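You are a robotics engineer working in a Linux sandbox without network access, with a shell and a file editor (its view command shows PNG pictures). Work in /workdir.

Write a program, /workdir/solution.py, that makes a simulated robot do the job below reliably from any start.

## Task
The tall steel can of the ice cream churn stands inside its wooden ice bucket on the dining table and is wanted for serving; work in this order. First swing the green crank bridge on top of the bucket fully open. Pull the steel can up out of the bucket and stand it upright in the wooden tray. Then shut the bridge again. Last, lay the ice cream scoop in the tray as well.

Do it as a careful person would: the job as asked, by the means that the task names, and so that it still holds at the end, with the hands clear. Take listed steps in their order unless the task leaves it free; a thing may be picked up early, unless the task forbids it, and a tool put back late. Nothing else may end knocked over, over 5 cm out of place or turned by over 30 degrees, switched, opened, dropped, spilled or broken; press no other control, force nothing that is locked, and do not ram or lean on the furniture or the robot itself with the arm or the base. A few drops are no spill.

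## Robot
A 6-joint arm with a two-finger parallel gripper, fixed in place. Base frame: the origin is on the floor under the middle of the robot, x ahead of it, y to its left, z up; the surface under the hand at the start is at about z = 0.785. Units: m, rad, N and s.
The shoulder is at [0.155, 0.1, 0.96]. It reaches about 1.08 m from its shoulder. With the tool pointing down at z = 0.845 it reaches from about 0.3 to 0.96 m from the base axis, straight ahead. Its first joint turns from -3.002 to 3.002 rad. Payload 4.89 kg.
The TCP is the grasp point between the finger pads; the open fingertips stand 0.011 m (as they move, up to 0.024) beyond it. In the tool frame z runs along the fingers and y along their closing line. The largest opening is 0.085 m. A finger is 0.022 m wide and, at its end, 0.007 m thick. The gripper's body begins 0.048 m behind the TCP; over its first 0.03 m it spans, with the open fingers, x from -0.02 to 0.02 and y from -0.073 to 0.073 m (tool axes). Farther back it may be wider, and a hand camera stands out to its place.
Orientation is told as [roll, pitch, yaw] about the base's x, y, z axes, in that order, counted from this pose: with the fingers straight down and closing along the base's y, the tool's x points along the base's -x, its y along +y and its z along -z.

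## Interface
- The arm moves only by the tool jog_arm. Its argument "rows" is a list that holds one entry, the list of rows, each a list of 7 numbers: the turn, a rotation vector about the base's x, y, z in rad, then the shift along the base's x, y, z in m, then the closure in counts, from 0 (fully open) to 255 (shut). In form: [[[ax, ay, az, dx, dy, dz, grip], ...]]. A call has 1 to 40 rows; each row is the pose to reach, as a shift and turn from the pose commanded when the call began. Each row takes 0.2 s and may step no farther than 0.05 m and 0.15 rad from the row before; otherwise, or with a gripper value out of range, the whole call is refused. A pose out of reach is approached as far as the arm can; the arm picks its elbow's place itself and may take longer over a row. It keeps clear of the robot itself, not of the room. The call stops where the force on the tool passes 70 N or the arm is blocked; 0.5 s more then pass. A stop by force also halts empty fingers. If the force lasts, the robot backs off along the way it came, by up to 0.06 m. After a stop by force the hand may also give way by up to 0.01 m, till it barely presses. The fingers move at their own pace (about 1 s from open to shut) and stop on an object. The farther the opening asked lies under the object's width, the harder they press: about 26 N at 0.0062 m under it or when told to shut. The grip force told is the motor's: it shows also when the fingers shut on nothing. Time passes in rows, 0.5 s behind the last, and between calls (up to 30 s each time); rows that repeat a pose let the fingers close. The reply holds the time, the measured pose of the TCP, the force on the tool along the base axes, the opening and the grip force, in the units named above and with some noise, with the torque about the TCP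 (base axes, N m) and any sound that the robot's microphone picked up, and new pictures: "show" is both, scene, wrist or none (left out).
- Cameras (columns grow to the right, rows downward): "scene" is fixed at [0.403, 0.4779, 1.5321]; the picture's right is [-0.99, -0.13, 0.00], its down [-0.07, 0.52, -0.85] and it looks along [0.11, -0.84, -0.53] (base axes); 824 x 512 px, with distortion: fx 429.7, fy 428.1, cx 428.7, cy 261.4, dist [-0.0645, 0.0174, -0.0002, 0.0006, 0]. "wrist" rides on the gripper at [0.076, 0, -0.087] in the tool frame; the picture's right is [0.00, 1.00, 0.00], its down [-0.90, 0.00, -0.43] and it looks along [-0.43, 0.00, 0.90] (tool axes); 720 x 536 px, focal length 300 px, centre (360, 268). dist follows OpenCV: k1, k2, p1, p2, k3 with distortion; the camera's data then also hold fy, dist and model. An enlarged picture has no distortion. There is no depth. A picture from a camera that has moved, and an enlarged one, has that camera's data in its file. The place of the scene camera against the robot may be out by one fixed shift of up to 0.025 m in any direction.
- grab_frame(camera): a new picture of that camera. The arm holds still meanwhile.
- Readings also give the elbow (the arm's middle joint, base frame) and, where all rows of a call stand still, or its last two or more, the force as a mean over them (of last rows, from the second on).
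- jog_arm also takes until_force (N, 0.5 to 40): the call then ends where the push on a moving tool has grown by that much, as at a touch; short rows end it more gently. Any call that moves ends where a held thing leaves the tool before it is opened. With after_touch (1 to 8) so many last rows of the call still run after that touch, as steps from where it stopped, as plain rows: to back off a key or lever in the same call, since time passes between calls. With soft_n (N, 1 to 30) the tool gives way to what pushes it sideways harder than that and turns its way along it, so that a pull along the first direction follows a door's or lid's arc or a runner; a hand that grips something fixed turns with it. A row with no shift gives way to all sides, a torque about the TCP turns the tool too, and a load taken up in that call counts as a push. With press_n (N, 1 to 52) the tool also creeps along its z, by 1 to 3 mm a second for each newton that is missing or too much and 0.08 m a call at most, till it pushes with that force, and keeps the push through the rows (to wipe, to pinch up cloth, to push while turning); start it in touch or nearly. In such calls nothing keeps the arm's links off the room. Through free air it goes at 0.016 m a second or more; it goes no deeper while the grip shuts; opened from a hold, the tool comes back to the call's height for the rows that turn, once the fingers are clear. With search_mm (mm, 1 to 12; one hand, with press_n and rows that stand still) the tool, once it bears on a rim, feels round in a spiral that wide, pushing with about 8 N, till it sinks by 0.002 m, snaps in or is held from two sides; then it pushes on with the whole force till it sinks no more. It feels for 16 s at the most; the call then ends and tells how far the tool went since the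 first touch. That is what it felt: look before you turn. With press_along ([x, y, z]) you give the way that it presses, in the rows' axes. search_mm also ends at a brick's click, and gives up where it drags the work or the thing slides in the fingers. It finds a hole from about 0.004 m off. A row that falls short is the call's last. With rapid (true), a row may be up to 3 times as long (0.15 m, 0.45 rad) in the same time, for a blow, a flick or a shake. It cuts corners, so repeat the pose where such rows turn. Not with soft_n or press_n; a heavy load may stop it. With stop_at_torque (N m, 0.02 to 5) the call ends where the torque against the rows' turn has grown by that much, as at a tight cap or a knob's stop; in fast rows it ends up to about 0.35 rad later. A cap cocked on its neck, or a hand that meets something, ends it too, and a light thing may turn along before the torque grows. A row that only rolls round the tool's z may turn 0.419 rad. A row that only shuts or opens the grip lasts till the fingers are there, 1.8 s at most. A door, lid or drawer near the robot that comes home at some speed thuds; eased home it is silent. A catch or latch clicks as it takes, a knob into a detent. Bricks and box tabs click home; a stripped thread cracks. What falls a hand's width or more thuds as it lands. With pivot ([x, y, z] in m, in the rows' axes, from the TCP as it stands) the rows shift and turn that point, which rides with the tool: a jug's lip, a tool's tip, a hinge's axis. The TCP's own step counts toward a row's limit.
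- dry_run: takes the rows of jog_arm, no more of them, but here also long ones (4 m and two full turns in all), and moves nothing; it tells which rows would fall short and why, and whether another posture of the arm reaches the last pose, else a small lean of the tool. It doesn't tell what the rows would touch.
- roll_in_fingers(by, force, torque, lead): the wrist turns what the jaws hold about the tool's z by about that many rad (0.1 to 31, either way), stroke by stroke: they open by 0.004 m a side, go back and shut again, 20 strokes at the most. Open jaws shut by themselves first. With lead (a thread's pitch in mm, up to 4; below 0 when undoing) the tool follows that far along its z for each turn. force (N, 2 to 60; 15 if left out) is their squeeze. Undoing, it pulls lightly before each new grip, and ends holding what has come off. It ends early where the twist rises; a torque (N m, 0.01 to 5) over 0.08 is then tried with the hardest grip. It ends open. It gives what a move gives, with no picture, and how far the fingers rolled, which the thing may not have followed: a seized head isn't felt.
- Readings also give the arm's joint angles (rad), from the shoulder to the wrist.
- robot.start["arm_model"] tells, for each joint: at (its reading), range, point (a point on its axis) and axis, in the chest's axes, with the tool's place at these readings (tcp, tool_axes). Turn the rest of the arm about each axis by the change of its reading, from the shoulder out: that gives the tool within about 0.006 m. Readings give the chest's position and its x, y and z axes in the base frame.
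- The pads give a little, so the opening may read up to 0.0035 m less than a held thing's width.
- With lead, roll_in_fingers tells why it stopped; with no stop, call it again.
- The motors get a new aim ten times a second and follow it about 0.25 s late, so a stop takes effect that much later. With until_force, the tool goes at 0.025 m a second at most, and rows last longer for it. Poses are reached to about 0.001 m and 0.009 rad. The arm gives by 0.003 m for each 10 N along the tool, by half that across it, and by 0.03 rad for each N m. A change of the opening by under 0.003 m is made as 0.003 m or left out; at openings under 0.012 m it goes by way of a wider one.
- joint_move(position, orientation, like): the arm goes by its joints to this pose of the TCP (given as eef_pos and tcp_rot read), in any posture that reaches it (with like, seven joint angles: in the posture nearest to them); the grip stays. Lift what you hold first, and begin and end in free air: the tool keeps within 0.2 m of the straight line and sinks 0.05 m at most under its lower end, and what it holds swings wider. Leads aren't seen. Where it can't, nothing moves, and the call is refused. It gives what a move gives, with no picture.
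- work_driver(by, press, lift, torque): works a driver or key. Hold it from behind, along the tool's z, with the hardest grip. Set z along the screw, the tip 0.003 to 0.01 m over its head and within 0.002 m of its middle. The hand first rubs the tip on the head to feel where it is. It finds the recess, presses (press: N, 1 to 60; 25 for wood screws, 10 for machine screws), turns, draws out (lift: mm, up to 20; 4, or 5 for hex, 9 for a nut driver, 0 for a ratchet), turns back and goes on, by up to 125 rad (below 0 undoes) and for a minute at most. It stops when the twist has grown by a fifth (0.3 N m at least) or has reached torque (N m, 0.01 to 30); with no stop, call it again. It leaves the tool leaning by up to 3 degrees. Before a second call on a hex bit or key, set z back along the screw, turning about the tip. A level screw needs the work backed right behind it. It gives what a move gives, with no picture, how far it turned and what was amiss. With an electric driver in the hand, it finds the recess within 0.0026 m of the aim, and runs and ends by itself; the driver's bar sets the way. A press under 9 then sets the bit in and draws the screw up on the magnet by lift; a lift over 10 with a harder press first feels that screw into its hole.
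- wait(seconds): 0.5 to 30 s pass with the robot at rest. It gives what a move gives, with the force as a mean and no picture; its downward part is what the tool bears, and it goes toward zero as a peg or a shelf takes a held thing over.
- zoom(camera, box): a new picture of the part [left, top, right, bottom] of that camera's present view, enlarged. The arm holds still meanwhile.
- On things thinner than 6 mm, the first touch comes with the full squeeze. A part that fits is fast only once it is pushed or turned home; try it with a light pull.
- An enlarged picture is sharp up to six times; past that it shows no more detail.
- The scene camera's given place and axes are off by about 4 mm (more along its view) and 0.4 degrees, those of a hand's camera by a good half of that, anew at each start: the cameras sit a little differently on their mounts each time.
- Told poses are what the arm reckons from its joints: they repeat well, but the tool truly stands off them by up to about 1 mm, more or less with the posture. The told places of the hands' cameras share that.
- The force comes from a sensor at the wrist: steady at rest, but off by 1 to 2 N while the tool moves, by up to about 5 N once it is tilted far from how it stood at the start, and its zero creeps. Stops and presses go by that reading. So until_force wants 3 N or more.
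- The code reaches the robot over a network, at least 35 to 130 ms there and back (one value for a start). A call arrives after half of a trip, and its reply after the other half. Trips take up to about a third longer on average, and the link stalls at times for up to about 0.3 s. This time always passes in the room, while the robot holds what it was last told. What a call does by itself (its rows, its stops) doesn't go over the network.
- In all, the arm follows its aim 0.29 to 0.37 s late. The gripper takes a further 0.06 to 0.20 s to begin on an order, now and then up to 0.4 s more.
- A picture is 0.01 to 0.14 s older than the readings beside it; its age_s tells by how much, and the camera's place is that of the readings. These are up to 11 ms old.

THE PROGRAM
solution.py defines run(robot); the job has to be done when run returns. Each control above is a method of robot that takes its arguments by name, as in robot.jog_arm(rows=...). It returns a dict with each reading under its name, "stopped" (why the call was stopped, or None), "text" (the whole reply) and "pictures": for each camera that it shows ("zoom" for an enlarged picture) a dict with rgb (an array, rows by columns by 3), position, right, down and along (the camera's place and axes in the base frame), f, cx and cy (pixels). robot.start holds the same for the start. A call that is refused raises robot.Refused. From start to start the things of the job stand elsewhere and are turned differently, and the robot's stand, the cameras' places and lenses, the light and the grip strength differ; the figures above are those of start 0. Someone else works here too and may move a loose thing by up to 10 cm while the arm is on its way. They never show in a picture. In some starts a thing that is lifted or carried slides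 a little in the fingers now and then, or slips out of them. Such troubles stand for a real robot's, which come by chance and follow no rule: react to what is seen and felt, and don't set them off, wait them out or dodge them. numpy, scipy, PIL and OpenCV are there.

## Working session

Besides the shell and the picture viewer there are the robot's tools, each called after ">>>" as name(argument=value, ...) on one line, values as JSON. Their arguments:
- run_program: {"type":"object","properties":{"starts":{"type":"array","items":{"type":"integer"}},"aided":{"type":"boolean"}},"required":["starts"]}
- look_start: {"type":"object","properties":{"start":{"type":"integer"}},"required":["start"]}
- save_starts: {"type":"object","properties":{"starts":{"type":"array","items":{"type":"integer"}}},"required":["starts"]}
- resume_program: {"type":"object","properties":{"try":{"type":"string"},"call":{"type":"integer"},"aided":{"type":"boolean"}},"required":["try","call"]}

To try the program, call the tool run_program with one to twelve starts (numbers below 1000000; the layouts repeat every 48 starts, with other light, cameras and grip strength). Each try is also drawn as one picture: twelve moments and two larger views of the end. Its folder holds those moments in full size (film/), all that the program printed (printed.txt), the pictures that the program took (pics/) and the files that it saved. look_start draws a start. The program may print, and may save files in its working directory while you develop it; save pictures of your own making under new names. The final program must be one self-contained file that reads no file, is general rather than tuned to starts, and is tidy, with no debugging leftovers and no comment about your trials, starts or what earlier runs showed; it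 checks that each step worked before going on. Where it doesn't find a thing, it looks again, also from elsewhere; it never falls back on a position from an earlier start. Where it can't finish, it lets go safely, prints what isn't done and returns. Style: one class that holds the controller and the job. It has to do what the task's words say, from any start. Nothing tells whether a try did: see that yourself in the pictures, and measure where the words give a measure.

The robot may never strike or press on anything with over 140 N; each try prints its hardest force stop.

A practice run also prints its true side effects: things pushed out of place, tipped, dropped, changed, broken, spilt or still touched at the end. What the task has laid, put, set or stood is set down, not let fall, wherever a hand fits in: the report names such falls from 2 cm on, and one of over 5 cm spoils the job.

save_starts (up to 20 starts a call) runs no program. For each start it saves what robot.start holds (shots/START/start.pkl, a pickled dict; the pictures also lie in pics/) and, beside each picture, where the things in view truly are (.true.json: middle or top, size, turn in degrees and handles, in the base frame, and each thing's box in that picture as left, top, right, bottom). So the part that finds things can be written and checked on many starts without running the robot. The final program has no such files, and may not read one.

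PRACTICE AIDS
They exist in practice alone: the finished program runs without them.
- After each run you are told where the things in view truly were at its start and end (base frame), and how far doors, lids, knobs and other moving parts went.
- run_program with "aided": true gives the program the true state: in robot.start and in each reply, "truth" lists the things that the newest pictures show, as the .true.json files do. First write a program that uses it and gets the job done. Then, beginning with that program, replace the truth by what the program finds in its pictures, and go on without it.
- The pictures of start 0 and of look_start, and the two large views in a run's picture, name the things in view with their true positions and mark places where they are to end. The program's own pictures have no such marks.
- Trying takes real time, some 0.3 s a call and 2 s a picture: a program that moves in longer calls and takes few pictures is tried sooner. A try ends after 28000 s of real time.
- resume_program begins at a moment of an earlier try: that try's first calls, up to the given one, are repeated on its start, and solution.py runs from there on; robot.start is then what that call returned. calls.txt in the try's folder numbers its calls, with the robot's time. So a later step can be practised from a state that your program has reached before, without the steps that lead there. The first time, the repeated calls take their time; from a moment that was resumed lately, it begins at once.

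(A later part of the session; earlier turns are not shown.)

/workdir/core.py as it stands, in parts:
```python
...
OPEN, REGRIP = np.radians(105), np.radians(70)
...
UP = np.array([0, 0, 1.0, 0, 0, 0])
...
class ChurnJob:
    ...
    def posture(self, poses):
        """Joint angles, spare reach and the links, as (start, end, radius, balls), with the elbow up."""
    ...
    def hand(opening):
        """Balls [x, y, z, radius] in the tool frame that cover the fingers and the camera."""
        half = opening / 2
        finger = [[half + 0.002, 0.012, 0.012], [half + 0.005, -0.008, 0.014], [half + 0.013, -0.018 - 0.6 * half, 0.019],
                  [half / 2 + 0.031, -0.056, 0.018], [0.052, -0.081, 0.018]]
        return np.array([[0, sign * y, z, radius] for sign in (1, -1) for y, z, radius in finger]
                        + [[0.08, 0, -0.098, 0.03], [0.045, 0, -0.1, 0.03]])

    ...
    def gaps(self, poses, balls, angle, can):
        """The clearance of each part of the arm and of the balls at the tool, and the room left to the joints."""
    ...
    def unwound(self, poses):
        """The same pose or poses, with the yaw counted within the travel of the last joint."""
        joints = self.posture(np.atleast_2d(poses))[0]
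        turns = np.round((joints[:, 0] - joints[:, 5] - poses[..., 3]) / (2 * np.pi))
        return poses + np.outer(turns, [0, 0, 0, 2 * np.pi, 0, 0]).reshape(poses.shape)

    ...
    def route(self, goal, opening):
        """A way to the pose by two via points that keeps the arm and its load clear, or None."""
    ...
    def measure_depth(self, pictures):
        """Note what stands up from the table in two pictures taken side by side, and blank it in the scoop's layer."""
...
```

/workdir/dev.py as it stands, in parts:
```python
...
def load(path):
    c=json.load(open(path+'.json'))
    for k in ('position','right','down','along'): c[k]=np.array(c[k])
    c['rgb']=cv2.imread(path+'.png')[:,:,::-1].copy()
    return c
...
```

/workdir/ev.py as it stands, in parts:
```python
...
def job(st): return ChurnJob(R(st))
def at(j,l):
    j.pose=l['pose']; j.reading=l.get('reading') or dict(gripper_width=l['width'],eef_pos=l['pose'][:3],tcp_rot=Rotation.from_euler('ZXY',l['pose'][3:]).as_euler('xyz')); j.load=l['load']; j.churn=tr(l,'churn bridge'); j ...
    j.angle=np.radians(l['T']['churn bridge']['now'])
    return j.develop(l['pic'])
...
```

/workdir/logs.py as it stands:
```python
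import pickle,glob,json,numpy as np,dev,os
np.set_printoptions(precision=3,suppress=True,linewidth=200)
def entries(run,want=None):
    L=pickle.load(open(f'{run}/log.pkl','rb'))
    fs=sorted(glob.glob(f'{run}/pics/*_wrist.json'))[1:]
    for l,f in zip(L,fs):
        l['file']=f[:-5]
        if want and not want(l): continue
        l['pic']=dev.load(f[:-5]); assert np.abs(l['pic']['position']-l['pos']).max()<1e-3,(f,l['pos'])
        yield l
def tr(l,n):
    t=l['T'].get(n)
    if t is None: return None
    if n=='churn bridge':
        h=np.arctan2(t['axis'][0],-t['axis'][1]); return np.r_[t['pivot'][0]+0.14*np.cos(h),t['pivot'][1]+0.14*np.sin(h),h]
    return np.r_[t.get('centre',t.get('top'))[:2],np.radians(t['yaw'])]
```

>>> run_program(starts=[14,35,11,12,24,31,39,41], aided=true)

```text
start 14: the program ran to its end; ended at 356 s after 157 calls; force stops 0; side effects: none; picture: runs/019_start14/film.png
truly, at the start (base frame, m): churn bridge middle [0.43, -0.349, 0.998], turned to -0.0 degrees (shut 0.0, open 105.0); churn can middle [0.43, -0.35, 0.876], turned -180.0 degrees; wooden tray top [0.79, -0.55, 0.794], turned 180.0 degrees; ice cream scoop middle [0.672, -0.145, 0.798], turned -165.0 degrees
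truly, at the end (base frame, m): churn bridge middle [0.432, -0.348, 0.998], turned to -0.0 degrees (shut 0.0, open 105.0); churn can middle [0.834, -0.495, 0.876], turned -145.0 degrees; ice cream scoop middle [0.673, -0.147, 0.798], turned -165.0 degrees; clay water jug middle [0.47, -0.029, 0.87], turned -90.0 degrees; drinking glass middle [0.95, 0.03, 0.83], turned 35.0 degrees; ice cream churn middle [0.432, -0.355, 0.885], turned 179.0 degrees; churn crank middle [0.433, -0.294, 1.076], turned to 0.0 degrees (shut 0.0, open 360.0); wooden tray middle [0.79, -0.55, 0.805], turned -180.0 degrees
truly, parts that move: churn bridge turns from 0 (shut) to 105 (open) degrees: -0 at the start, -0 to 105 on the way, -0 at the end; churn crank turns from 0 (shut) to 360 (open) degrees: 0 at the start, 0 to 0 on the way, 0 at the end; churn dasher turns from 0 (shut) to 360 (open) degrees: -0 at the start, -0.9 to -0 on the way, -0.5 at the end
  149 stop ['carry', 'serve_can', 'run'] err [-0.088  0.346  0.189] [0.0, 0.5, -2.5] 0.0043 []
  296 find scoop ['take_scoop', 'serve_scoop'] [ 0.681 -0.144 -2.879  0.   ] err -8.6 0.8 0.0 extra 0.000 vis 0.93 q 0.75
  317 tray in place False 22 0.53
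  317 no travel ['look_at', 'locate_tray'] [ 0.786 -0.511  1.145  2.618  0.     0.   ]
  317 no travel ['look_at', 'locate_tray'] [ 0.796 -0.51   1.145  2.356  0.     0.   ]
  317 no travel ['look_at', 'locate_tray'] [ 0.776 -0.515  1.145  2.88   0.     0.   ]
  317 no travel ['look_at', 'locate_tray'] [ 0.806 -0.512  1.145  2.094  0.     0.   ]
  317 no pictures ['locate_tray', 'carry']
  317 no travel ['look_at', 'locate_tray'] [ 0.795 -0.517  1.245  2.618  0.     0.   ]
  317 no travel ['look_at', 'locate_tray'] [ 0.786 -0.517  1.245  2.88   0.     0.   ]
  317 no travel ['look_at', 'locate_tray'] [ 0.812 -0.522  1.245  2.094  0.     0.   ]
  317 no travel ['look_at', 'locate_tray'] [ 0.804 -0.518  1.245  2.356  0.     0.   ]
  317 no pictures ['locate_tray', 'carry']
  317 no travel ['look_at', 'locate_tray'] [ 0.795 -0.517  1.245  2.618  0.     0.   ]
  317 no travel ['look_at', 'locate_tray'] [ 0.786 -0.517  1.245  2.88   0.     0.   ]
  317 no travel ['look_at', 'locate_tray'] [ 0.812 -0.522  1.245  2.094  0.     0.   ]
  317 no travel ['look_at', 'locate_tray'] [ 0.804 -0.518  1.245  2.356  0.     0.   ]
  317 no pictures ['locate_tray', 'carry']
Stopped because the tray was not found. Not done: lay the scoop in the tray.
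  351 stop ['feel', 'let_go', 'run'] err [ 0.    -0.002  0.02 ] [-0.6, -0.1, 0.8] 0.0267 stopped in row 17: the force on the tool changed by as much as was asked; the commanded pose now lies on the row's line, as far along as the tool got
time 355.8 mount [ 0.59   0.698 -0.514]

start 35: the program ran to its end; ended at 351 s after 162 calls; force stops 0; side effects: none; picture: runs/019_start35/film.png
truly, at the start (base frame, m): churn bridge middle [0.349, 0.43, 0.998], turned to -0.0 degrees (shut 0.0, open 105.0); churn can middle [0.35, 0.43, 0.876], turned -90.0 degrees; wooden tray top [0.55, 0.79, 0.794], turned -90.0 degrees; ice cream scoop middle [0.2, 0.966, 0.798], turned -164.0 degrees; churn crank middle [0.294, 0.43, 1.076], turned to 0.0 degrees (shut 0.0, open 360.0)
truly, at the end (base frame, m): churn bridge middle [0.348, 0.429, 0.998], turned to -0.0 degrees (shut 0.0, open 105.0); churn can middle [0.491, 0.821, 0.876], turned 90.0 degrees; ice cream scoop middle [0.2, 0.966, 0.798], turned -163.0 degrees; churn dasher middle [0.491, 0.821, 0.867], turned to -0.2 degrees (shut 0.0, open 360.0); wooden tray middle [0.55, 0.79, 0.805], turned -90.0 degrees
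truly, parts that move: churn bridge turns from 0 (shut) to 105 (open) degrees: -0 at the start, -0 to 105 on the way, -0 at the end; churn crank turns from 0 (shut) to 360 (open) degrees: 0 at the start, 0 to 0 on the way, 0 at the end; churn dasher turns from 0 (shut) to 360 (open) degrees: 0 at the start, -0.2 to 0 on the way, -0.2 at the end
   92 find bar ['locate_bridge', 'open_bridge'] [0.351 0.438 3.102 1.825] err -0.7 -7.7 -2.3 extra -0.004 vis 2.00 q 0.88
  186 find bar ['locate_bridge', 'shut_bridge'] [0.352 0.44  3.089 1.821] err -1.6 -10.0 -3.0 extra -0.008 vis 2.00 q 0.88
  306 tray in place False 19 0.27
  315 find tray ['locate_tray', 'carry'] NONE err -89.4 206.1 -0.0 extra 0.000 vis 0.81 q 0.36
  322 find tray ['locate_tray', 'carry'] [ 0.777  0.896 -1.681  0.   ] err -106.3 227.5 -6.3 extra 0.000 vis 0.81 q 0.51
  322 no travel ['carry', 'serve_scoop'] [ 0.786  0.77   0.907  6.173  0.244 -0.262]
  322 no travel ['carry', 'serve_scoop'] [ 0.786  0.77   0.907  6.173  0.244 -0.262]
  322 no travel ['carry', 'serve_scoop'] [ 0.786  0.77   0.907  6.173  0.244 -0.262]
  322 no travel ['carry', 'serve_scoop'] [ 0.786  0.77   0.907  6.173  0.244 -0.262]
  322 no travel ['carry', 'serve_scoop'] [ 0.786  0.77   0.907  6.173  0.244 -0.262]
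Stopped because there is no room to set the load down in the tray. Not done: lay the scoop in the tray.
  346 stop ['feel', 'let_go', 'run'] err [ 0.001 -0.001  0.02 ] [0.6, 0.7, 0.2] 0.0275 stopped in row 18: the force on the tool changed by as much as was asked; the commanded pose now lies on the row's line, as far along as the tool got
time 351.1 mount [0.886 0.783 0.649]

start 11: the program ran to its end; ended at 369 s after 176 calls; force stops 0; side effects: none; picture: runs/019_start11/film.png
truly, at the start (base frame, m): churn bridge middle [0.482, -0.409, 0.998], turned to -0.0 degrees (shut 0.0, open 105.0); churn can middle [0.481, -0.41, 0.876], turned 135.0 degrees; wooden tray top [0.594, -0.806, 0.794], turned 135.0 degrees; ice cream scoop middle [0.752, -0.465, 0.798], turned -92.0 degrees; churn crank middle [0.52, -0.371, 1.076], turned to 0.0 degrees (shut 0.0, open 360.0)
truly, at the end (base frame, m): churn bridge middle [0.482, -0.409, 0.998], turned to -0.0 degrees (shut 0.0, open 105.0); churn can middle [0.562, -0.698, 0.876], turned 117.0 degrees; wooden tray top [0.594, -0.806, 0.794], turned 135.0 degrees; ice cream scoop middle [0.587, -0.854, 0.807], turned 164.0 degrees; churn dasher middle [0.562, -0.698, 0.867], turned to 0.5 degrees (shut 0.0, open 360.0); wooden tray middle [0.594, -0.806, 0.805], turned 135.0 degrees; churn crank middle [0.521, -0.371, 1.076], turned to 0.0 degrees (shut 0.0, open 360.0); ice cream churn middle [0.477, -0.414, 0.885], turned 135.0 degrees
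truly, parts that move: churn bridge turns from 0 (shut) to 105 (open) degrees: -0 at the start, -0 to 105 on the way, -0 at the end; churn crank turns from 0 (shut) to 360 (open) degrees: 0 at the start, 0 to 0 on the way, 0 at the end; churn dasher turns from 0 (shut) to 360 (open) degrees: 0 at the start, 0 to 0.5 on the way, 0.5 at the end
   32 find scoop ['survey', 'run'] [ 0.897 -1.105  2.194  0.   ] err 634.3 167.3 -142.3 extra 0.000 vis 1.61 q 0.78
  234 no travel ['look_at', 'locate_scoop'] [ 0.752 -0.917  1.019  2.356  0.     0.7  ]
  234 no travel ['look_at', 'locate_scoop'] [ 0.805 -0.886  1.019  2.094  0.     0.7  ]
  234 no travel ['look_at', 'locate_scoop'] [ 0.708 -0.961  1.019  2.618  0.     0.7  ]
  234 no travel ['look_at', 'locate_scoop'] [ 0.865 -0.869  1.019  1.833  0.     0.7  ]
  234 no pictures ['locate_scoop', 'serve_scoop']
  234 no travel ['look_at', 'locate_scoop'] [ 0.705 -0.87   0.924  2.356  0.     1.05 ]
  234 no travel ['look_at', 'locate_scoop'] [ 0.651 -0.928  0.924  2.618  0.     1.05 ]
  234 no travel ['look_at', 'locate_scoop'] [ 0.722 -0.887  0.967  2.356  0.     0.9  ]
  234 no travel ['look_at', 'locate_scoop'] [ 0.784 -0.849  0.967  2.094  0.     0.9  ]
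  234 no pictures ['locate_scoop', 'serve_scoop']
  234 no travel ['look_over', 'locate_scoop'] [ 0.264 -0.439  1.366 -1.073  0.    -0.15 ]
  258 find scoop ['locate_scoop', 'serve_scoop'] [ 0.984 -1.022  2.252  0.   ] err 548.2 251.6 -139.0 extra 0.000 vis 0.85 q 0.76
  258 no travel ['look_at', 'locate_scoop'] [ 0.839 -0.834  1.019  2.356  0.     0.7  ]
  258 no travel ['look_at', 'locate_scoop'] [ 0.892 -0.803  1.019  2.094  0.     0.7  ]
  258 no travel ['look_at', 'locate_scoop'] [ 0.795 -0.878  1.019  2.618  0.     0.7  ]
  258 no travel ['look_at', 'locate_scoop'] [ 0.952 -0.786  1.019  1.833  0.     0.7  ]
  258 no pictures ['locate_scoop', 'serve_scoop']
The job is done.
time 369.0 mount [1.779 0.458 3.283]

start 12: the program ran to its end; ended at 366 s after 175 calls; force stops 0; side effects: none; picture: runs/019_start12/film.png
truly, at the start (base frame, m): churn bridge middle [0.349, 0.43, 0.998], turned to -0.0 degrees (shut 0.0, open 105.0); churn can middle [0.35, 0.43, 0.876], turned -90.0 degrees; wooden tray top [0.55, 0.79, 0.794], turned -90.0 degrees; ice cream scoop middle [0.219, 0.899, 0.798], turned -178.0 degrees; churn crank middle [0.294, 0.43, 1.076], turned to 0.0 degrees (shut 0.0, open 360.0)
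truly, at the end (base frame, m): churn bridge middle [0.35, 0.428, 0.998], turned to -0.0 degrees (shut 0.0, open 105.0); churn can middle [0.498, 0.823, 0.876], turned -79.0 degrees; wooden tray top [0.55, 0.79, 0.794], turned -90.0 degrees; ice cream scoop middle [0.545, 0.696, 0.807], turned 180.0 degrees; churn dasher middle [0.498, 0.823, 0.867], turned to 1.0 degrees (shut 0.0, open 360.0); churn crank middle [0.295, 0.428, 1.076], turned to 0.0 degrees (shut 0.0, open 360.0); wooden tray middle [0.55, 0.79, 0.805], turned -90.0 degrees; ice cream churn middle [0.357, 0.428, 0.885], turned -90.0 degrees
truly, parts that move: churn bridge turns from 0 (shut) to 105 (open) degrees: -0 at the start, -0 to 105 on the way, -0 at the end; churn crank turns from 0 (shut) to 360 (open) degrees: 0 at the start, 0 to 0 on the way, 0 at the end; churn dasher turns from 0 (shut) to 360 (open) degrees: 0 at the start, 0 to 1 on the way, 1 at the end
   33 find scoop ['survey', 'run'] [ 0.215  0.895 -0.154  0.   ] err 3.7 3.8 169.2 extra 0.000 vis 2.00 q 0.89
  295 find scoop ['take_scoop', 'serve_scoop'] [ 0.226  0.898 -3.096  0.   ] err -6.8 1.1 0.6 extra 0.000 vis 0.91 q 0.95
  317 tray in place False 16 0.58
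The job is done.
time 366.1 mount [ 4.24   0.268 -0.922]

start 24: the program ran to its end; ended at 317 s after 155 calls; force stops 0; side effects: none; picture: runs/019_start24/film.png
truly, at the start (base frame, m): churn bridge middle [0.43, -0.349, 0.998], turned to -0.0 degrees (shut 0.0, open 105.0); churn can middle [0.43, -0.35, 0.876], turned 180.0 degrees; wooden tray top [0.79, -0.55, 0.794], turned 180.0 degrees; ice cream scoop middle [0.625, -0.207, 0.798], turned 80.0 degrees; churn crank middle [0.43, -0.294, 1.076], turned to 0.0 degrees (shut 0.0, open 360.0)
truly, at the end (base frame, m): churn bridge middle [0.429, -0.35, 0.998], turned to -0.0 degrees (shut 0.0, open 105.0); churn can middle [0.855, -0.572, 0.876], turned -168.0 degrees; wooden tray top [0.79, -0.55, 0.794], turned 180.0 degrees; ice cream scoop middle [0.714, -0.543, 0.807], turned -134.0 degrees; churn dasher middle [0.855, -0.572, 0.867], turned to 0.1 degrees (shut 0.0, open 360.0); churn crank middle [0.43, -0.295, 1.076], turned to 0.0 degrees (shut 0.0, open 360.0); wooden tray middle [0.79, -0.55, 0.805], turned 180.0 degrees; ice cream churn middle [0.429, -0.357, 0.885], turned 180.0 degrees; orange middle [0.77, -0.927, 0.93], turned 180.0 degrees
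truly, parts that move: churn bridge turns from 0 (shut) to 105 (open) degrees: -0 at the start, -0 to 105 on the way, -0 at the end; churn crank turns from 0 (shut) to 360 (open) degrees: 0 at the start, 0 to 0 on the way, 0 at the end; churn dasher turns from 0 (shut) to 360 (open) degrees: 0 at the start, 0 to 0.1 on the way, 0.1 at the end
The job is done.
time 316.5 mount [-1.397  1.925  3.965]

start 31: the program ran to its end; ended at 176 s after 75 calls; force stops 0; side effects: none; picture: runs/019_start31/film.png
truly, at the start (base frame, m): churn bridge middle [0.43, -0.249, 0.998], turned to -0.0 degrees (shut 0.0, open 105.0); churn can middle [0.43, -0.25, 0.876], turned 180.0 degrees; wooden tray top [0.79, -0.45, 0.794], turned 180.0 degrees; ice cream scoop middle [0.744, -0.157, 0.798], turned 170.0 degrees; churn crank middle [0.43, -0.194, 1.076], turned to 0.0 degrees (shut 0.0, open 360.0)
truly, at the end (base frame, m): churn bridge middle [0.43, -0.432, 1.128], turned to 105.0 degrees (shut 0.0, open 105.0); churn can middle [0.428, -0.25, 0.876], turned -177.0 degrees; wooden tray top [0.79, -0.45, 0.794], turned 180.0 degrees; ice cream scoop middle [0.744, -0.157, 0.798], turned 170.0 degrees; churn dasher middle [0.428, -0.25, 0.867], turned to -0.6 degrees (shut 0.0, open 360.0); ice cream churn middle [0.43, -0.256, 0.885], turned 180.0 degrees; clay water jug middle [0.47, 0.07, 0.87], turned -90.0 degrees
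truly, parts that move: churn bridge turns from 0 (shut) to 105 (open) degrees: -0 at the start, -0 to 105 on the way, 105 at the end; churn crank turns from 0 (shut) to 360 (open) degrees: 0 at the start, 0 to 0 on the way, -0 at the end; churn dasher turns from 0 (shut) to 360 (open) degrees: -0 at the start, -0.6 to -0 on the way, -0.6 at the end
  136 tray in place False 25 0.43
  136 no travel ['look_at', 'locate_tray'] [ 0.781 -0.411  1.145  2.618  0.     0.   ]
  136 no travel ['look_at', 'locate_tray'] [ 0.771 -0.414  1.145  2.88   0.     0.   ]
  136 no travel ['look_at', 'locate_tray'] [ 0.792 -0.41   1.145  2.356  0.     0.   ]
  136 no travel ['look_at', 'locate_tray'] [ 0.802 -0.412  1.145  2.094  0.     0.   ]
  136 no pictures ['locate_tray', 'carry']
  136 no travel ['look_at', 'locate_tray'] [ 0.791 -0.417  1.245  2.618  0.     0.   ]
  136 no travel ['look_at', 'locate_tray'] [ 0.782 -0.417  1.245  2.88   0.     0.   ]
  136 no travel ['look_at', 'locate_tray'] [ 0.8   -0.418  1.245  2.356  0.     0.   ]
  136 no travel ['look_at', 'locate_tray'] [ 0.807 -0.422  1.245  2.094  0.     0.   ]
  136 no pictures ['locate_tray', 'carry']
  136 no travel ['look_at', 'locate_tray'] [ 0.791 -0.417  1.245  2.618  0.     0.   ]
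  136 no travel ['look_at', 'locate_tray'] [ 0.782 -0.417  1.245  2.88   0.     0.   ]
  136 no travel ['look_at', 'locate_tray'] [ 0.8   -0.418  1.245  2.356  0.     0.   ]
  136 no travel ['look_at', 'locate_tray'] [ 0.807 -0.422  1.245  2.094  0.     0.   ]
  136 no pictures ['locate_tray', 'carry']
Stopped because the tray was not found. Not done: stand the can in the tray, shut the bridge, lay the scoop in the tray.
  171 stop ['feel', 'let_go', 'run'] err [ 0.    -0.     0.023] [0.6, 0.2, -2.3] 0.0056 stopped in row 17: the force on the tool changed by as much as was asked; the commanded pose now lies on the row's line, as far along as the tool got
time 175.6 mount [ 0.267 -0.876 -2.943]

start 39: the program ran to its end; ended at 315 s after 159 calls; force stops 0; side effects: none; picture: runs/019_start39/film.png
truly, at the start (base frame, m): churn bridge middle [0.43, -0.249, 0.998], turned to -0.0 degrees (shut 0.0, open 105.0); churn can middle [0.43, -0.25, 0.876], turned 180.0 degrees; wooden tray top [0.79, -0.45, 0.794], turned 180.0 degrees; ice cream scoop middle [0.769, -0.208, 0.798], turned 179.0 degrees; churn crank middle [0.43, -0.194, 1.076], turned to 0.0 degrees (shut 0.0, open 360.0)
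truly, at the end (base frame, m): churn bridge middle [0.43, -0.249, 0.998], turned to -0.0 degrees (shut 0.0, open 105.0); churn can middle [0.857, -0.436, 0.876], turned 175.0 degrees; wooden tray top [0.79, -0.45, 0.794], turned 180.0 degrees; ice cream scoop middle [0.724, -0.456, 0.807], turned -59.0 degrees; churn dasher middle [0.857, -0.436, 0.867], turned to 0.7 degrees (shut 0.0, open 360.0); wooden tray middle [0.79, -0.45, 0.805], turned 180.0 degrees; churn crank middle [0.43, -0.194, 1.076], turned to -0.0 degrees (shut 0.0, open 360.0); ice cream churn middle [0.43, -0.255, 0.885], turned -180.0 degrees; orange middle [0.77, -0.827, 0.93], turned 180.0 degrees
truly, parts that move: churn bridge turns from 0 (shut) to 105 (open) degrees: -0 at the start, -0 to 105 on the way, -0 at the end; churn crank turns from 0 (shut) to 360 (open) degrees: 0 at the start, 0 to 0 on the way, -0 at the end; churn dasher turns from 0 (shut) to 360 (open) degrees: 0 at the start, 0 to 0.7 on the way, 0.7 at the end
  202 stop ['feel', 'swing_bridge', 'shut_bridge'] err [-0.     0.002  0.019] [0.7, 1.3, -0.2] 0.04 stopped in row 5: the force on the tool changed by as much as was asked; the commanded pose now lies on the row's line, as far along as the tool got
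The job is done.
time 314.5 mount [2.328 4.153 2.256]

start 41: the program ran to its end; ended at 512 s after 242 calls; force stops 1, the hardest at 104 N; side effects: none; picture: runs/019_start41/film.png
truly, at the start (base frame, m): churn bridge middle [0.551, 0.34, 0.998], turned to -0.0 degrees (shut 0.0, open 105.0); churn can middle [0.551, 0.34, 0.876], turned -135.0 degrees; wooden tray top [0.947, 0.453, 0.794], turned -135.0 degrees; ice cream scoop middle [0.651, 0.591, 0.798], turned 49.0 degrees; churn crank middle [0.512, 0.379, 1.076], turned to 0.0 degrees (shut 0.0, open 360.0)
truly, at the end (base frame, m): churn bridge middle [0.55, 0.33, 0.998], turned to -0.0 degrees (shut 0.0, open 105.0); churn can middle [0.835, 0.415, 0.876], turned -155.0 degrees; wooden tray top [0.947, 0.453, 0.794], turned -135.0 degrees; ice cream scoop middle [0.651, 0.591, 0.798], turned 49.0 degrees; orange middle [1.2, 0.173, 0.93], turned -135.0 degrees; orange middle [1.186, 0.107, 0.911], turned 84.0 degrees; orange middle [1.227, 0.145, 0.868], turned -80.0 degrees; orange middle [1.2, 0.042, 0.928], turned -133.0 degrees; orange middle [1.266, 0.185, 0.911], turned -15.0 degrees; orange middle [1.265, 0.106, 0.912], turned -78.0 degrees; orange middle [1.227, 0.069, 0.868], turned 99.0 degrees; stone fruit bowl middle [1.266, 0.106, 0.849], turned -135.0 degrees; orange middle [1.304, 0.145, 0.868], turned 54.0 degrees; orange middle [1.266, 0.027, 0.911], turned -47.0 degrees; orange middle [1.332, 0.171, 0.929], turned -133.0 degrees; orange middle [1.304, 0.068, 0.868], turned 91.0 degrees
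truly, parts that move: churn bridge turns from 0 (shut) to 105 (open) degrees: -0 at the start, -0 to 105 on the way, -0 at the end; churn crank turns from 0 (shut) to 360 (open) degrees: 0 at the start, -0.1 to 0 on the way, 0 at the end; churn dasher turns from 0 (shut) to 360 (open) degrees: 0 at the start, 0 to 7.4 on the way, 7.4 at the end
ravel ['look_at', 'locate_scoop'] [1.048 0.623 1.019 3.403 0.    0.7  ]
  365 no travel ['look_at', 'locate_scoop'] [1.096 0.51  1.019 3.927 0.    0.7  ]
  365 no travel ['look_at', 'locate_scoop'] [1.048 0.685 1.019 3.142 0.    0.7  ]
  365 no pictures ['locate_scoop', 'serve_scoop']
  365 no travel ['look_at', 'locate_scoop'] [1.049 0.463 0.924 3.927 0.    1.05 ]
  365 no travel ['look_at', 'locate_scoop'] [1.028 0.542 0.967 3.665 0.    0.9  ]
  365 no travel ['look_at', 'locate_scoop'] [1.007 0.53  0.924 3.665 0.    1.05 ]
  365 no travel ['look_at', 'locate_scoop'] [1.008 0.612 0.967 3.403 0.    0.9  ]
  365 no pictures ['locate_scoop', 'serve_scoop']
  395 find scoop ['locate_scoop', 'serve_scoop'] [1.058 0.198 2.32  0.   ] err -29.9 -565.2 83.9 extra 0.000 vis 1.93 q 0.52
  409 find scoop ['locate_scoop', 'serve_scoop'] [ 1.167  0.085 -0.722  0.   ] err -43.8 -721.3 -90.4 extra 0.000 vis 1.61 q 0.51
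  409 no travel ['take_scoop', 'serve_scoop'] [ 1.077  0.131  0.937  2.419 -0.244  0.698]
  446 find scoop ['locate_scoop', 'serve_scoop'] [ 1.331  0.226 -2.762  0.   ] err 170.9 -752.2 152.8 extra 0.000 vis 1.02 q 0.70
  446 no travel ['take_scoop', 'serve_scoop'] [ 1.34   0.235  0.937 -2.762  0.244  0.698]
  465 no travel ['look_at', 'locate_scoop'] [1.095 0.194 1.019 3.403 0.    0.7  ]
  465 no travel ['look_at', 'locate_scoop'] [1.095 0.256 1.019 3.142 0.    0.7  ]
  465 no travel ['look_at', 'locate_scoop'] [1.112 0.135 1.019 3.665 0.    0.7  ]
  465 no travel ['look_at', 'locate_scoop'] [1.111 0.316 1.019 2.88  0.    0.7  ]
  465 no pictures ['locate_scoop', 'serve_scoop']
  490 stop ['look_at', 'locate_scoop', 'serve_scoop'] err [-0.093  0.162  0.08 ] [-1.0, 2.2, 1.7] 0.0853 stopped in row 25: the arm was blocked; the commanded pose is now the measured one
  490 no travel ['look_at', 'locate_scoop'] [1.055 0.184 0.967 3.403 0.    0.9  ]
  491 stop ['look_at', 'locate_scoop', 'serve_scoop'] err [-0.115  0.155  0.036] [-1.2, 1.7, 1.4] 0.0853 stopped in row 3: the arm was blocked; the commanded pose is now the measured one
  491 no travel ['look_at', 'locate_scoop'] [1.084 0.191 1.006 3.403 0.    0.75 ]
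  512 find scoop ['locate_scoop', 'serve_scoop'] [ 1.44   0.115 -5.672  0.   ] err 158.6 -907.4 -14.0 extra 0.000 vis 1.00 q 0.68
  512 no travel ['take_scoop', 'serve_scoop'] [ 1.371  0.073  0.937 -2.53   0.244  0.698]
Stopped because the scoop could not be laid in the tray. Not done: lay the scoop in the tray.
time 512.2 mount [-0.706  2.047  1.419]
```

```bash
cd /workdir && grep -v "find bar\|find finger\|lead_bar\|no route\|no travel" runs/019_start41/trace.txt | cut -c1-220 | head -50; echo; for s in 14 31 35; do grep -A3 "tray in place" runs/019_start$s/trace.txt | cut -c1-150 | head -14; done; grep -h "tray in place" runs/019*/trace.txt | awk '{printf "%s/%s ", $6,$7}'
```

```text
   33 find tray ['survey', 'run'] [0.948 0.453 0.762 0.   ] err -1.1 0.9 -1.3 extra 0.000 vis 1.88 q 0.82
   33 find scoop ['survey', 'run'] [1.113 0.549 2.484 0.   ] err 271.3 -376.2 93.3 extra 0.000 vis 2.00 q 0.72
   92 find tray ['locate_tray', 'serve_can'] [0.947 0.45  0.784 0.   ] err 1.9 2.3 -0.1 extra 0.000 vis 1.83 q 0.99
  101 find can ['locate_can', 'serve_can'] [ 0.551  0.336  2.356 -0.005] err 1.1 1.6 -0.0 extra -0.005 vis 2.00 q 0.99
  108 find can ['take_can', 'serve_can'] [ 0.552  0.337  2.356 -0.003] err -0.2 1.2 -0.0 extra -0.003 vis 0.68 q 0.97
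  114 find can ['take_can', 'serve_can'] [ 0.552  0.337  2.356 -0.001] err 0.1 1.7 -0.0 extra -0.001 vis 0.57 q 0.95
  116 holds True ['take_can'] 0.0064 34.0 [0.2, 0.0, 1.2]
  121 holds True ['carry'] 0.0064 33.9 [0.2, 0.5, -2.9]
  138 moved can [ 0.285  0.079 -0.559] ['tray_in_place', 'carry'] tilt 1
  138 tray in place True 23 0.85
  144 stop ['feel', 'carry', 'serve_can'] err [-0.     0.     0.012] [0.3, 0.6, -0.6] 0.0064 stopped in row 15: the force on the tool changed by as much as was asked; the commanded pose now lies on the row's line, as far
  145 tray in place False 16 0.61
  154 stop ['look_at', 'locate_tray', 'carry'] err [-0.239  0.241 -0.184] [-0.1, -0.1, -2.2] 0.0064 stopped in row 24: the force on the tool passed its limit at 104 N (the readings are from after the stop); the commanded
  165 moved can [-0.02   0.079  1.571] ['look_at', 'locate_tray'] tilt 2
  166 stop ['look_at', 'locate_tray', 'carry'] err [-0.003  0.011  0.   ] [-0.2, 0.9, -2.0] 0.0064 ['row 2 (row 2: joint 6 at its end (1 is at the shoulder); short by 0.012 m and 0.017 rad)']
  166 find tray ['locate_tray', 'carry'] [0.945 0.45  0.789 0.   ] err 3.5 0.9 0.2 extra 0.000 vis 0.65 q 0.99
  166 holds True ['carry'] 0.0064 33.7 [-0.2, 0.9, -2.0]
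  178 stop ['feel', 'carry', 'serve_can'] err [-0.001  0.001  0.006] [0.8, 0.6, -2.4] 0.0064 stopped in row 16: the force on the tool changed by as much as was asked; the commanded pose now lies on the row's line, as far
  178 release width 0.0064 z 0.9516 [0.8, 0.6, -2.4]
  189 moved bar [ 0.015  0.007 -0.15 ] ['look_at', 'locate_tray'] tilt None
  189 moved can [ 0.019 -0.081 -1.361] ['look_at', 'locate_tray'] tilt 0
  192 find tray ['locate_tray', 'serve_can'] [0.946 0.45  0.79  0.   ] err 3.0 1.9 0.3 extra 0.000 vis 1.83 q 0.92
  198 find can ['locate_can', 'serve_can'] [ 0.836  0.412  0.871 -0.   ] err 0.4 2.6 -0.0 extra -0.000 vis 2.00 q 0.95
  246 stop ['feel', 'swing_bridge', 'shut_bridge'] err [-0.001  0.002  0.008] [0.9, 5.1, 1.8] 0.0396 stopped in row 7: the force on the tool changed by as much as was asked; the commanded pose now lies on the row's line,
  256 moved bar [-0.017 -0.017  0.192] ['look_at', 'locate_bridge'] tilt None
  268 find tray ['locate_tray', 'serve_can'] [0.947 0.45  0.79  0.   ] err 2.7 2.1 0.3 extra 0.000 vis 1.83 q 0.92
  275 find can ['locate_can', 'serve_can'] [ 0.836  0.413  0.871 -0.001] err 0.4 2.2 -0.0 extra -0.001 vis 2.00 q 0.96
  296 find scoop ['locate_scoop', 'serve_scoop'] [1.148 0.501 5.518 0.   ] err 258.0 -433.7 -92.9 extra 0.000 vis 2.00 q 0.56
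  305 find tray ['locate_tray', 'serve_can'] [0.949 0.449 0.786 0.   ] err 0.9 4.1 0.1 extra 0.000 vis 1.54 q 0.85
  313 find can ['locate_can', 'serve_can'] [ 0.836  0.413  0.871 -0.002] err -0.4 2.0 -0.0 extra -0.002 vis 2.00 q 0.96
  322 find scoop ['locate_scoop', 'serve_scoop'] [1.152 0.494 5.397 0.   ] err 255.6 -441.7 -99.8 extra 0.000 vis 2.00 q 0.43
  332 find tray ['locate_tray', 'serve_can'] [0.951 0.45  0.783 0.   ] err -0.6 4.8 -0.1 extra 0.000 vis 1.50 q 0.82
  339 find can ['locate_can', 'serve_can'] [ 0.836  0.413  0.871 -0.002] err -0.5 2.0 -0.0 extra -0.002 vis 2.00 q 0.93
  348 find scoop ['locate_scoop', 'serve_scoop'] [1.283 0.655 5.466 0.   ] err 463.4 -435.3 -95.8 extra 0.000 vis 1.98 q 0.55
  358 find tray ['locate_tray', 'serve_can'] [0.949 0.449 0.792 0.   ] err 1.2 4.4 0.4 extra 0.000 vis 1.94 q 0.88
  365 find can ['locate_can', 'serve_can'] [ 0.836  0.413  0.871 -0.001] err -0.3 2.2 -0.0 extra -0.001 vis 2.00 q 0.95
  365 no pictures ['locate_scoop', 'serve_scoop']
  365 no pictures ['locate_scoop', 'serve_scoop']
  395 find scoop ['locate_scoop', 'serve_scoop'] [1.058 0.198 2.32  0.   ] err -29.9 -565.2 83.9 extra 0.000 vis 1.93 q 0.52
  409 find scoop ['locate_scoop', 'serve_scoop'] [ 1.167  0.085 -0.722  0.   ] err -43.8 -721.3 -90.4 extra 0.000 vis 1.61 q 0.51
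  420 find tray ['locate_tray', 'serve_can'] [0.95  0.45  0.791 0.   ] err 0.4 4.4 0.3 extra 0.000 vis 1.54 q 0.85
  428 find can ['locate_can', 'serve_can'] [ 0.836  0.414  0.871 -0.003] err -0.6 1.5 -0.0 extra -0.003 vis 2.00 q 0.92
  446 find scoop ['locate_scoop', 'serve_scoop'] [ 1.331  0.226 -2.762  0.   ] err 170.9 -752.2 152.8 extra 0.000 vis 1.02 q 0.70
  458 find tray ['locate_tray', 'serve_can'] [0.947 0.449 0.796 0.   ] err 2.3 2.8 0.6 extra 0.000 vis 1.83 q 0.91
  465 find can ['locate_can', 'serve_can'] [ 0.836  0.413  0.871 -0.001] err 0.3 2.3 -0.0 extra -0.001 vis 2.00 q 0.96
  465 no pictures ['locate_scoop', 'serve_scoop']
  490 stop ['look_at', 'locate_scoop', 'serve_scoop'] err [-0.093  0.162  0.08 ] [-1.0, 2.2, 1.7] 0.0853 stopped in row 25: the arm was blocked; the commanded pose is now the measured one
  491 stop ['look_at', 'locate_scoop', 'serve_scoop'] err [-0.115  0.155  0.036] [-1.2, 1.7, 1.4] 0.0853 stopped in row 3: the arm was blocked; the commanded pose is now the measured one
  512 find scoop ['locate_scoop', 'serve_scoop'] [ 1.44   0.115 -5.672  0.   ] err 158.6 -907.4 -14.0 extra 0.000 vis 1.00 q 0.68

  166 tray in place True 20 0.95
  171 stop ['feel', 'carry', 'serve_can'] err [-0.    -0.     0.017] [0.3, 0.2, -1.5] 0.0031 stopped in row 14: the force on the tool changed by as mu
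  172 tray in place True 21 0.86
  172 release width 0.0031 z 0.9631 [-0.1, 0.2, -2.2]
  181 moved can [0.004 0.    0.087] ['look_at', 'locate_tray'] tilt 0
  184 find tray ['locate_tray', 'serve_can'] [ 0.795 -0.55  -0.003  0.   ] err -5.0 0.3 -0.2 extra 0.000 vis 1.75 q 0.92
--
  317 tray in place False 22 0.53
  317 no route ['look_at', 'locate_tray'] [ 0.786 -0.511  1.145  2.618  0.     0.   ]
  317 no route ['look_at', 'locate_tray'] [ 0.786 -0.511  1.145  2.618  0.     0.   ]
  317 no route ['look_at', 'locate_tray'] [ 0.786 -0.511  1.145  2.618  0.     0.   ]
  136 tray in place False 25 0.43
  136 no route ['look_at', 'locate_tray'] [ 0.781 -0.411  1.145  2.618  0.     0.   ]
  136 no route ['look_at', 'locate_tray'] [ 0.781 -0.411  1.145  2.618  0.     0.   ]
  136 no route ['look_at', 'locate_tray'] [ 0.781 -0.411  1.145  2.618  0.     0.   ]
  150 tray in place True 19 0.97
  155 stop ['feel', 'carry', 'serve_can'] err [0.001 0.    0.013] [1.5, 1.0, -1.4] 0.004 stopped in row 15: the force on the tool changed by as much a
  156 tray in place True 18 0.88
  156 release width 0.004 z 0.9585 [1.1, 0.6, -2.0]
  168 find tray ['locate_tray', 'serve_can'] [ 0.547  0.791 -1.563  0.   ] err -0.6 -2.5 0.4 extra 0.000 vis 1.65 q 0.86
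  175 find can ['locate_can', 'serve_can'] [ 0.491  0.822  0.878 -0.001] err 0.6 -0.3 -0.0 extra -0.001 vis 2.00 q 0.97
--
  306 tray in place False 19 0.27
  312 moved scoop [-0.039 -0.022  0.262] ['look_at', 'locate_tray'] tilt 13
  315 moved scoop [-0.052  0.031  0.   ] ['look_at', 'locate_tray'] tilt 13
  315 find tray ['locate_tray', 'carry'] NONE err -89.4 206.1 -0.0 extra 0.000 vis 0.81 q 0.36
23/0.89 19/0.79 23/0.85 13/0.76 29/0.85 24/0.71 16/0.58 20/0.95 21/0.86 22/0.53 18/0.88 21/0.90 27/0.74 4/0.89 25/0.43 19/0.97 18/0.88 19/0.27 29/0.86 28/0.85 20/0.80 10/0.93 23/0.85 16/0.61 
```

View /workdir/runs/019_start41/film.png

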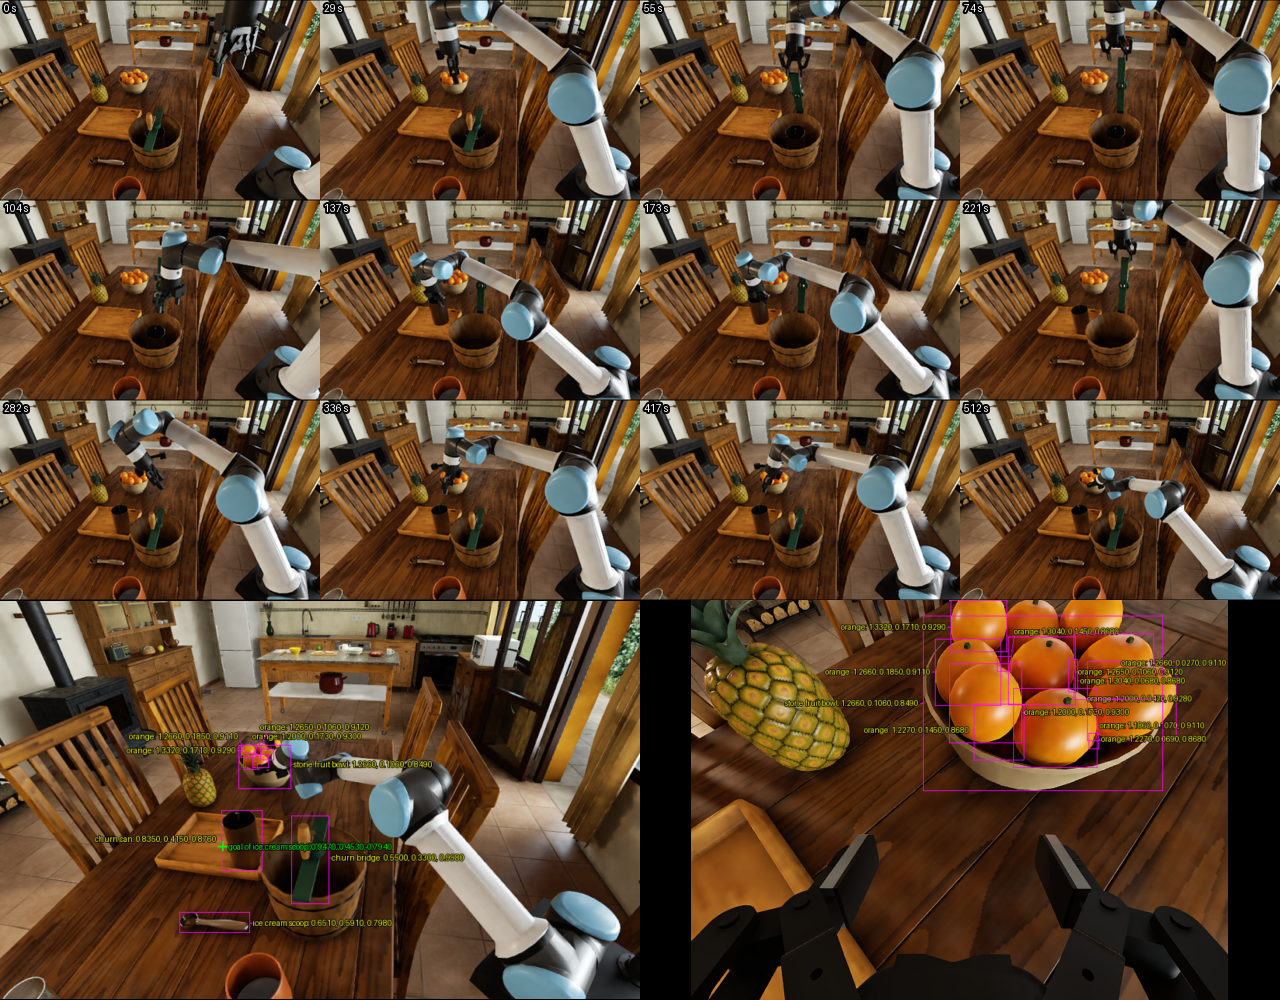

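```bash
cd /workdir && cat > t20.py <<'E'
from ev import *
j=job(41); L=pickle.load(open('runs/019_start41/log.pkl','rb'))
l=[l for l in L if abs(l['time']-145)<1][0]; g=[l for l in L if abs(l['time']-165)<1][0]
j.cloud=np.load('runs/019_start41/cloud.npy'); j.obstacles=cKDTree(j.cloud); j.churn=l['churn']; j.tray=l['tray']; j.angle=OPEN; j.load=l['load']; j.opening=0
print(l['pose'],g['pose'],l['reading']['joint angles'],g['reading']['joint angles'], j.churn)
balls=np.r_[j.hand(0),j.load]
for k in range(12):
    j.pose=l['pose']+0.08*UP; r=j.route(g['pose'],0.0)
    if r is None: print('none'); continue
    u=j.unwound(r); P=np.r_[[j.pose],u]; path=np.linspace(P[:-1],P[1:],100,axis=1).reshape(-1,6)
    G=j.gaps(path,balls,OPEN,None); q=j.posture(path)[0]
    print(np.abs(u-r).max().round(2),G.min().round(3),np.unravel_index(G.argmin(),G.shape),G[:,:-10].min().round(3),np.abs(np.diff(q,axis=0)).max().round(2),r[0],r[2])
E
python t20.py
cat > t21.py <<'E'
from ev import *
ims=[]
for run,st in (('019_start41',41),('019_start11',11)):
    j=job(st); E=list(entries('runs/'+run,lambda l:l['who'][:2]==['look_over','survey']))
    for a,b in list(zip(E[::2],E[1::2]))[1:3]:
        j.mount_error=b['mount']; b['T']=a['T']=E[-1]['T']; p=at(j,a); q=at(j,b); j.measure_depth([p,q])
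        ims.append(np.c_['1',p['rgb'][...,::-1],cv2.cvtColor((np.nan_to_num((p['scoop']+3)/3.5,nan=0).clip(0,1)*255).astype(np.uint8),cv2.COLOR_GRAY2BGR)])
cv2.imwrite('m1.png',cv2.resize(np.concatenate(ims),None,fx=0.9,fy=0.9,interpolation=cv2.INTER_AREA))
E
python t21.py
```

```text
[0.79  0.408 0.958 1.835 0.002 0.262] [0.825 0.448 1.126 3.403 0.    0.262] [0.422, 0.974, 0.0, 0.604, 1.532, 1.829, -1.407] [0.387, 0.955, 0.0, 0.281, 1.501, 1.604, -3.018] [0.551 0.334 2.356]
0.0 0.009 (np.int64(499), np.int64(58)) 0.038 0.01 [0.774 0.406 1.08  2.292 0.001 0.262] [0.787 0.429 1.112 2.858 0.001 0.262]
0.0 0.009 (np.int64(499), np.int64(58)) 0.038 0.01 [0.785 0.402 1.098 2.47  0.001 0.262] [0.805 0.425 1.11  2.961 0.001 0.262]
0.0 0.009 (np.int64(499), np.int64(58)) 0.038 0.01 [0.775 0.412 1.096 2.416 0.001 0.262] [0.789 0.437 1.096 2.77  0.001 0.262]
0.0 0.009 (np.int64(499), np.int64(58)) 0.038 0.01 [0.8   0.397 1.086 2.29  0.001 0.262] [0.793 0.429 1.12  2.842 0.001 0.262]
0.0 0.009 (np.int64(499), np.int64(58)) 0.037 0.01 [0.759 0.423 1.073 2.277 0.001 0.262] [0.792 0.435 1.119 2.856 0.001 0.262]
0.0 0.009 (np.int64(499), np.int64(58)) 0.038 0.01 [0.76  0.404 1.073 2.26  0.001 0.262] [0.793 0.433 1.115 2.926 0.001 0.262]
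0.0 0.009 (np.int64(499), np.int64(58)) 0.035 0.01 [0.778 0.426 1.062 2.272 0.001 0.262] [0.807 0.437 1.104 3.063 0.001 0.262]
0.0 0.009 (np.int64(499), np.int64(58)) 0.038 0.01 [0.771 0.407 1.078 2.432 0.001 0.262] [0.796 0.438 1.088 2.814 0.001 0.262]
0.0 0.009 (np.int64(499), np.int64(58)) 0.035 0.01 [0.77  0.402 1.064 2.342 0.001 0.262] [0.79  0.431 1.097 2.837 0.001 0.262]
0.0 0.009 (np.int64(499), np.int64(58)) 0.038 0.01 [0.793 0.408 1.052 2.302 0.001 0.262] [0.789 0.435 1.103 2.902 0.001 0.262]
0.0 0.009 (np.int64(499), np.int64(58)) 0.037 0.01 [0.763 0.425 1.077 2.313 0.001 0.262] [0.792 0.443 1.097 2.769 0.001 0.262]
0.0 0.009 (np.int64(499), np.int64(58)) 0.038 0.01 [0.796 0.415 1.073 2.419 0.001 0.262] [0.799 0.424 1.119 2.821 0.001 0.262]
```

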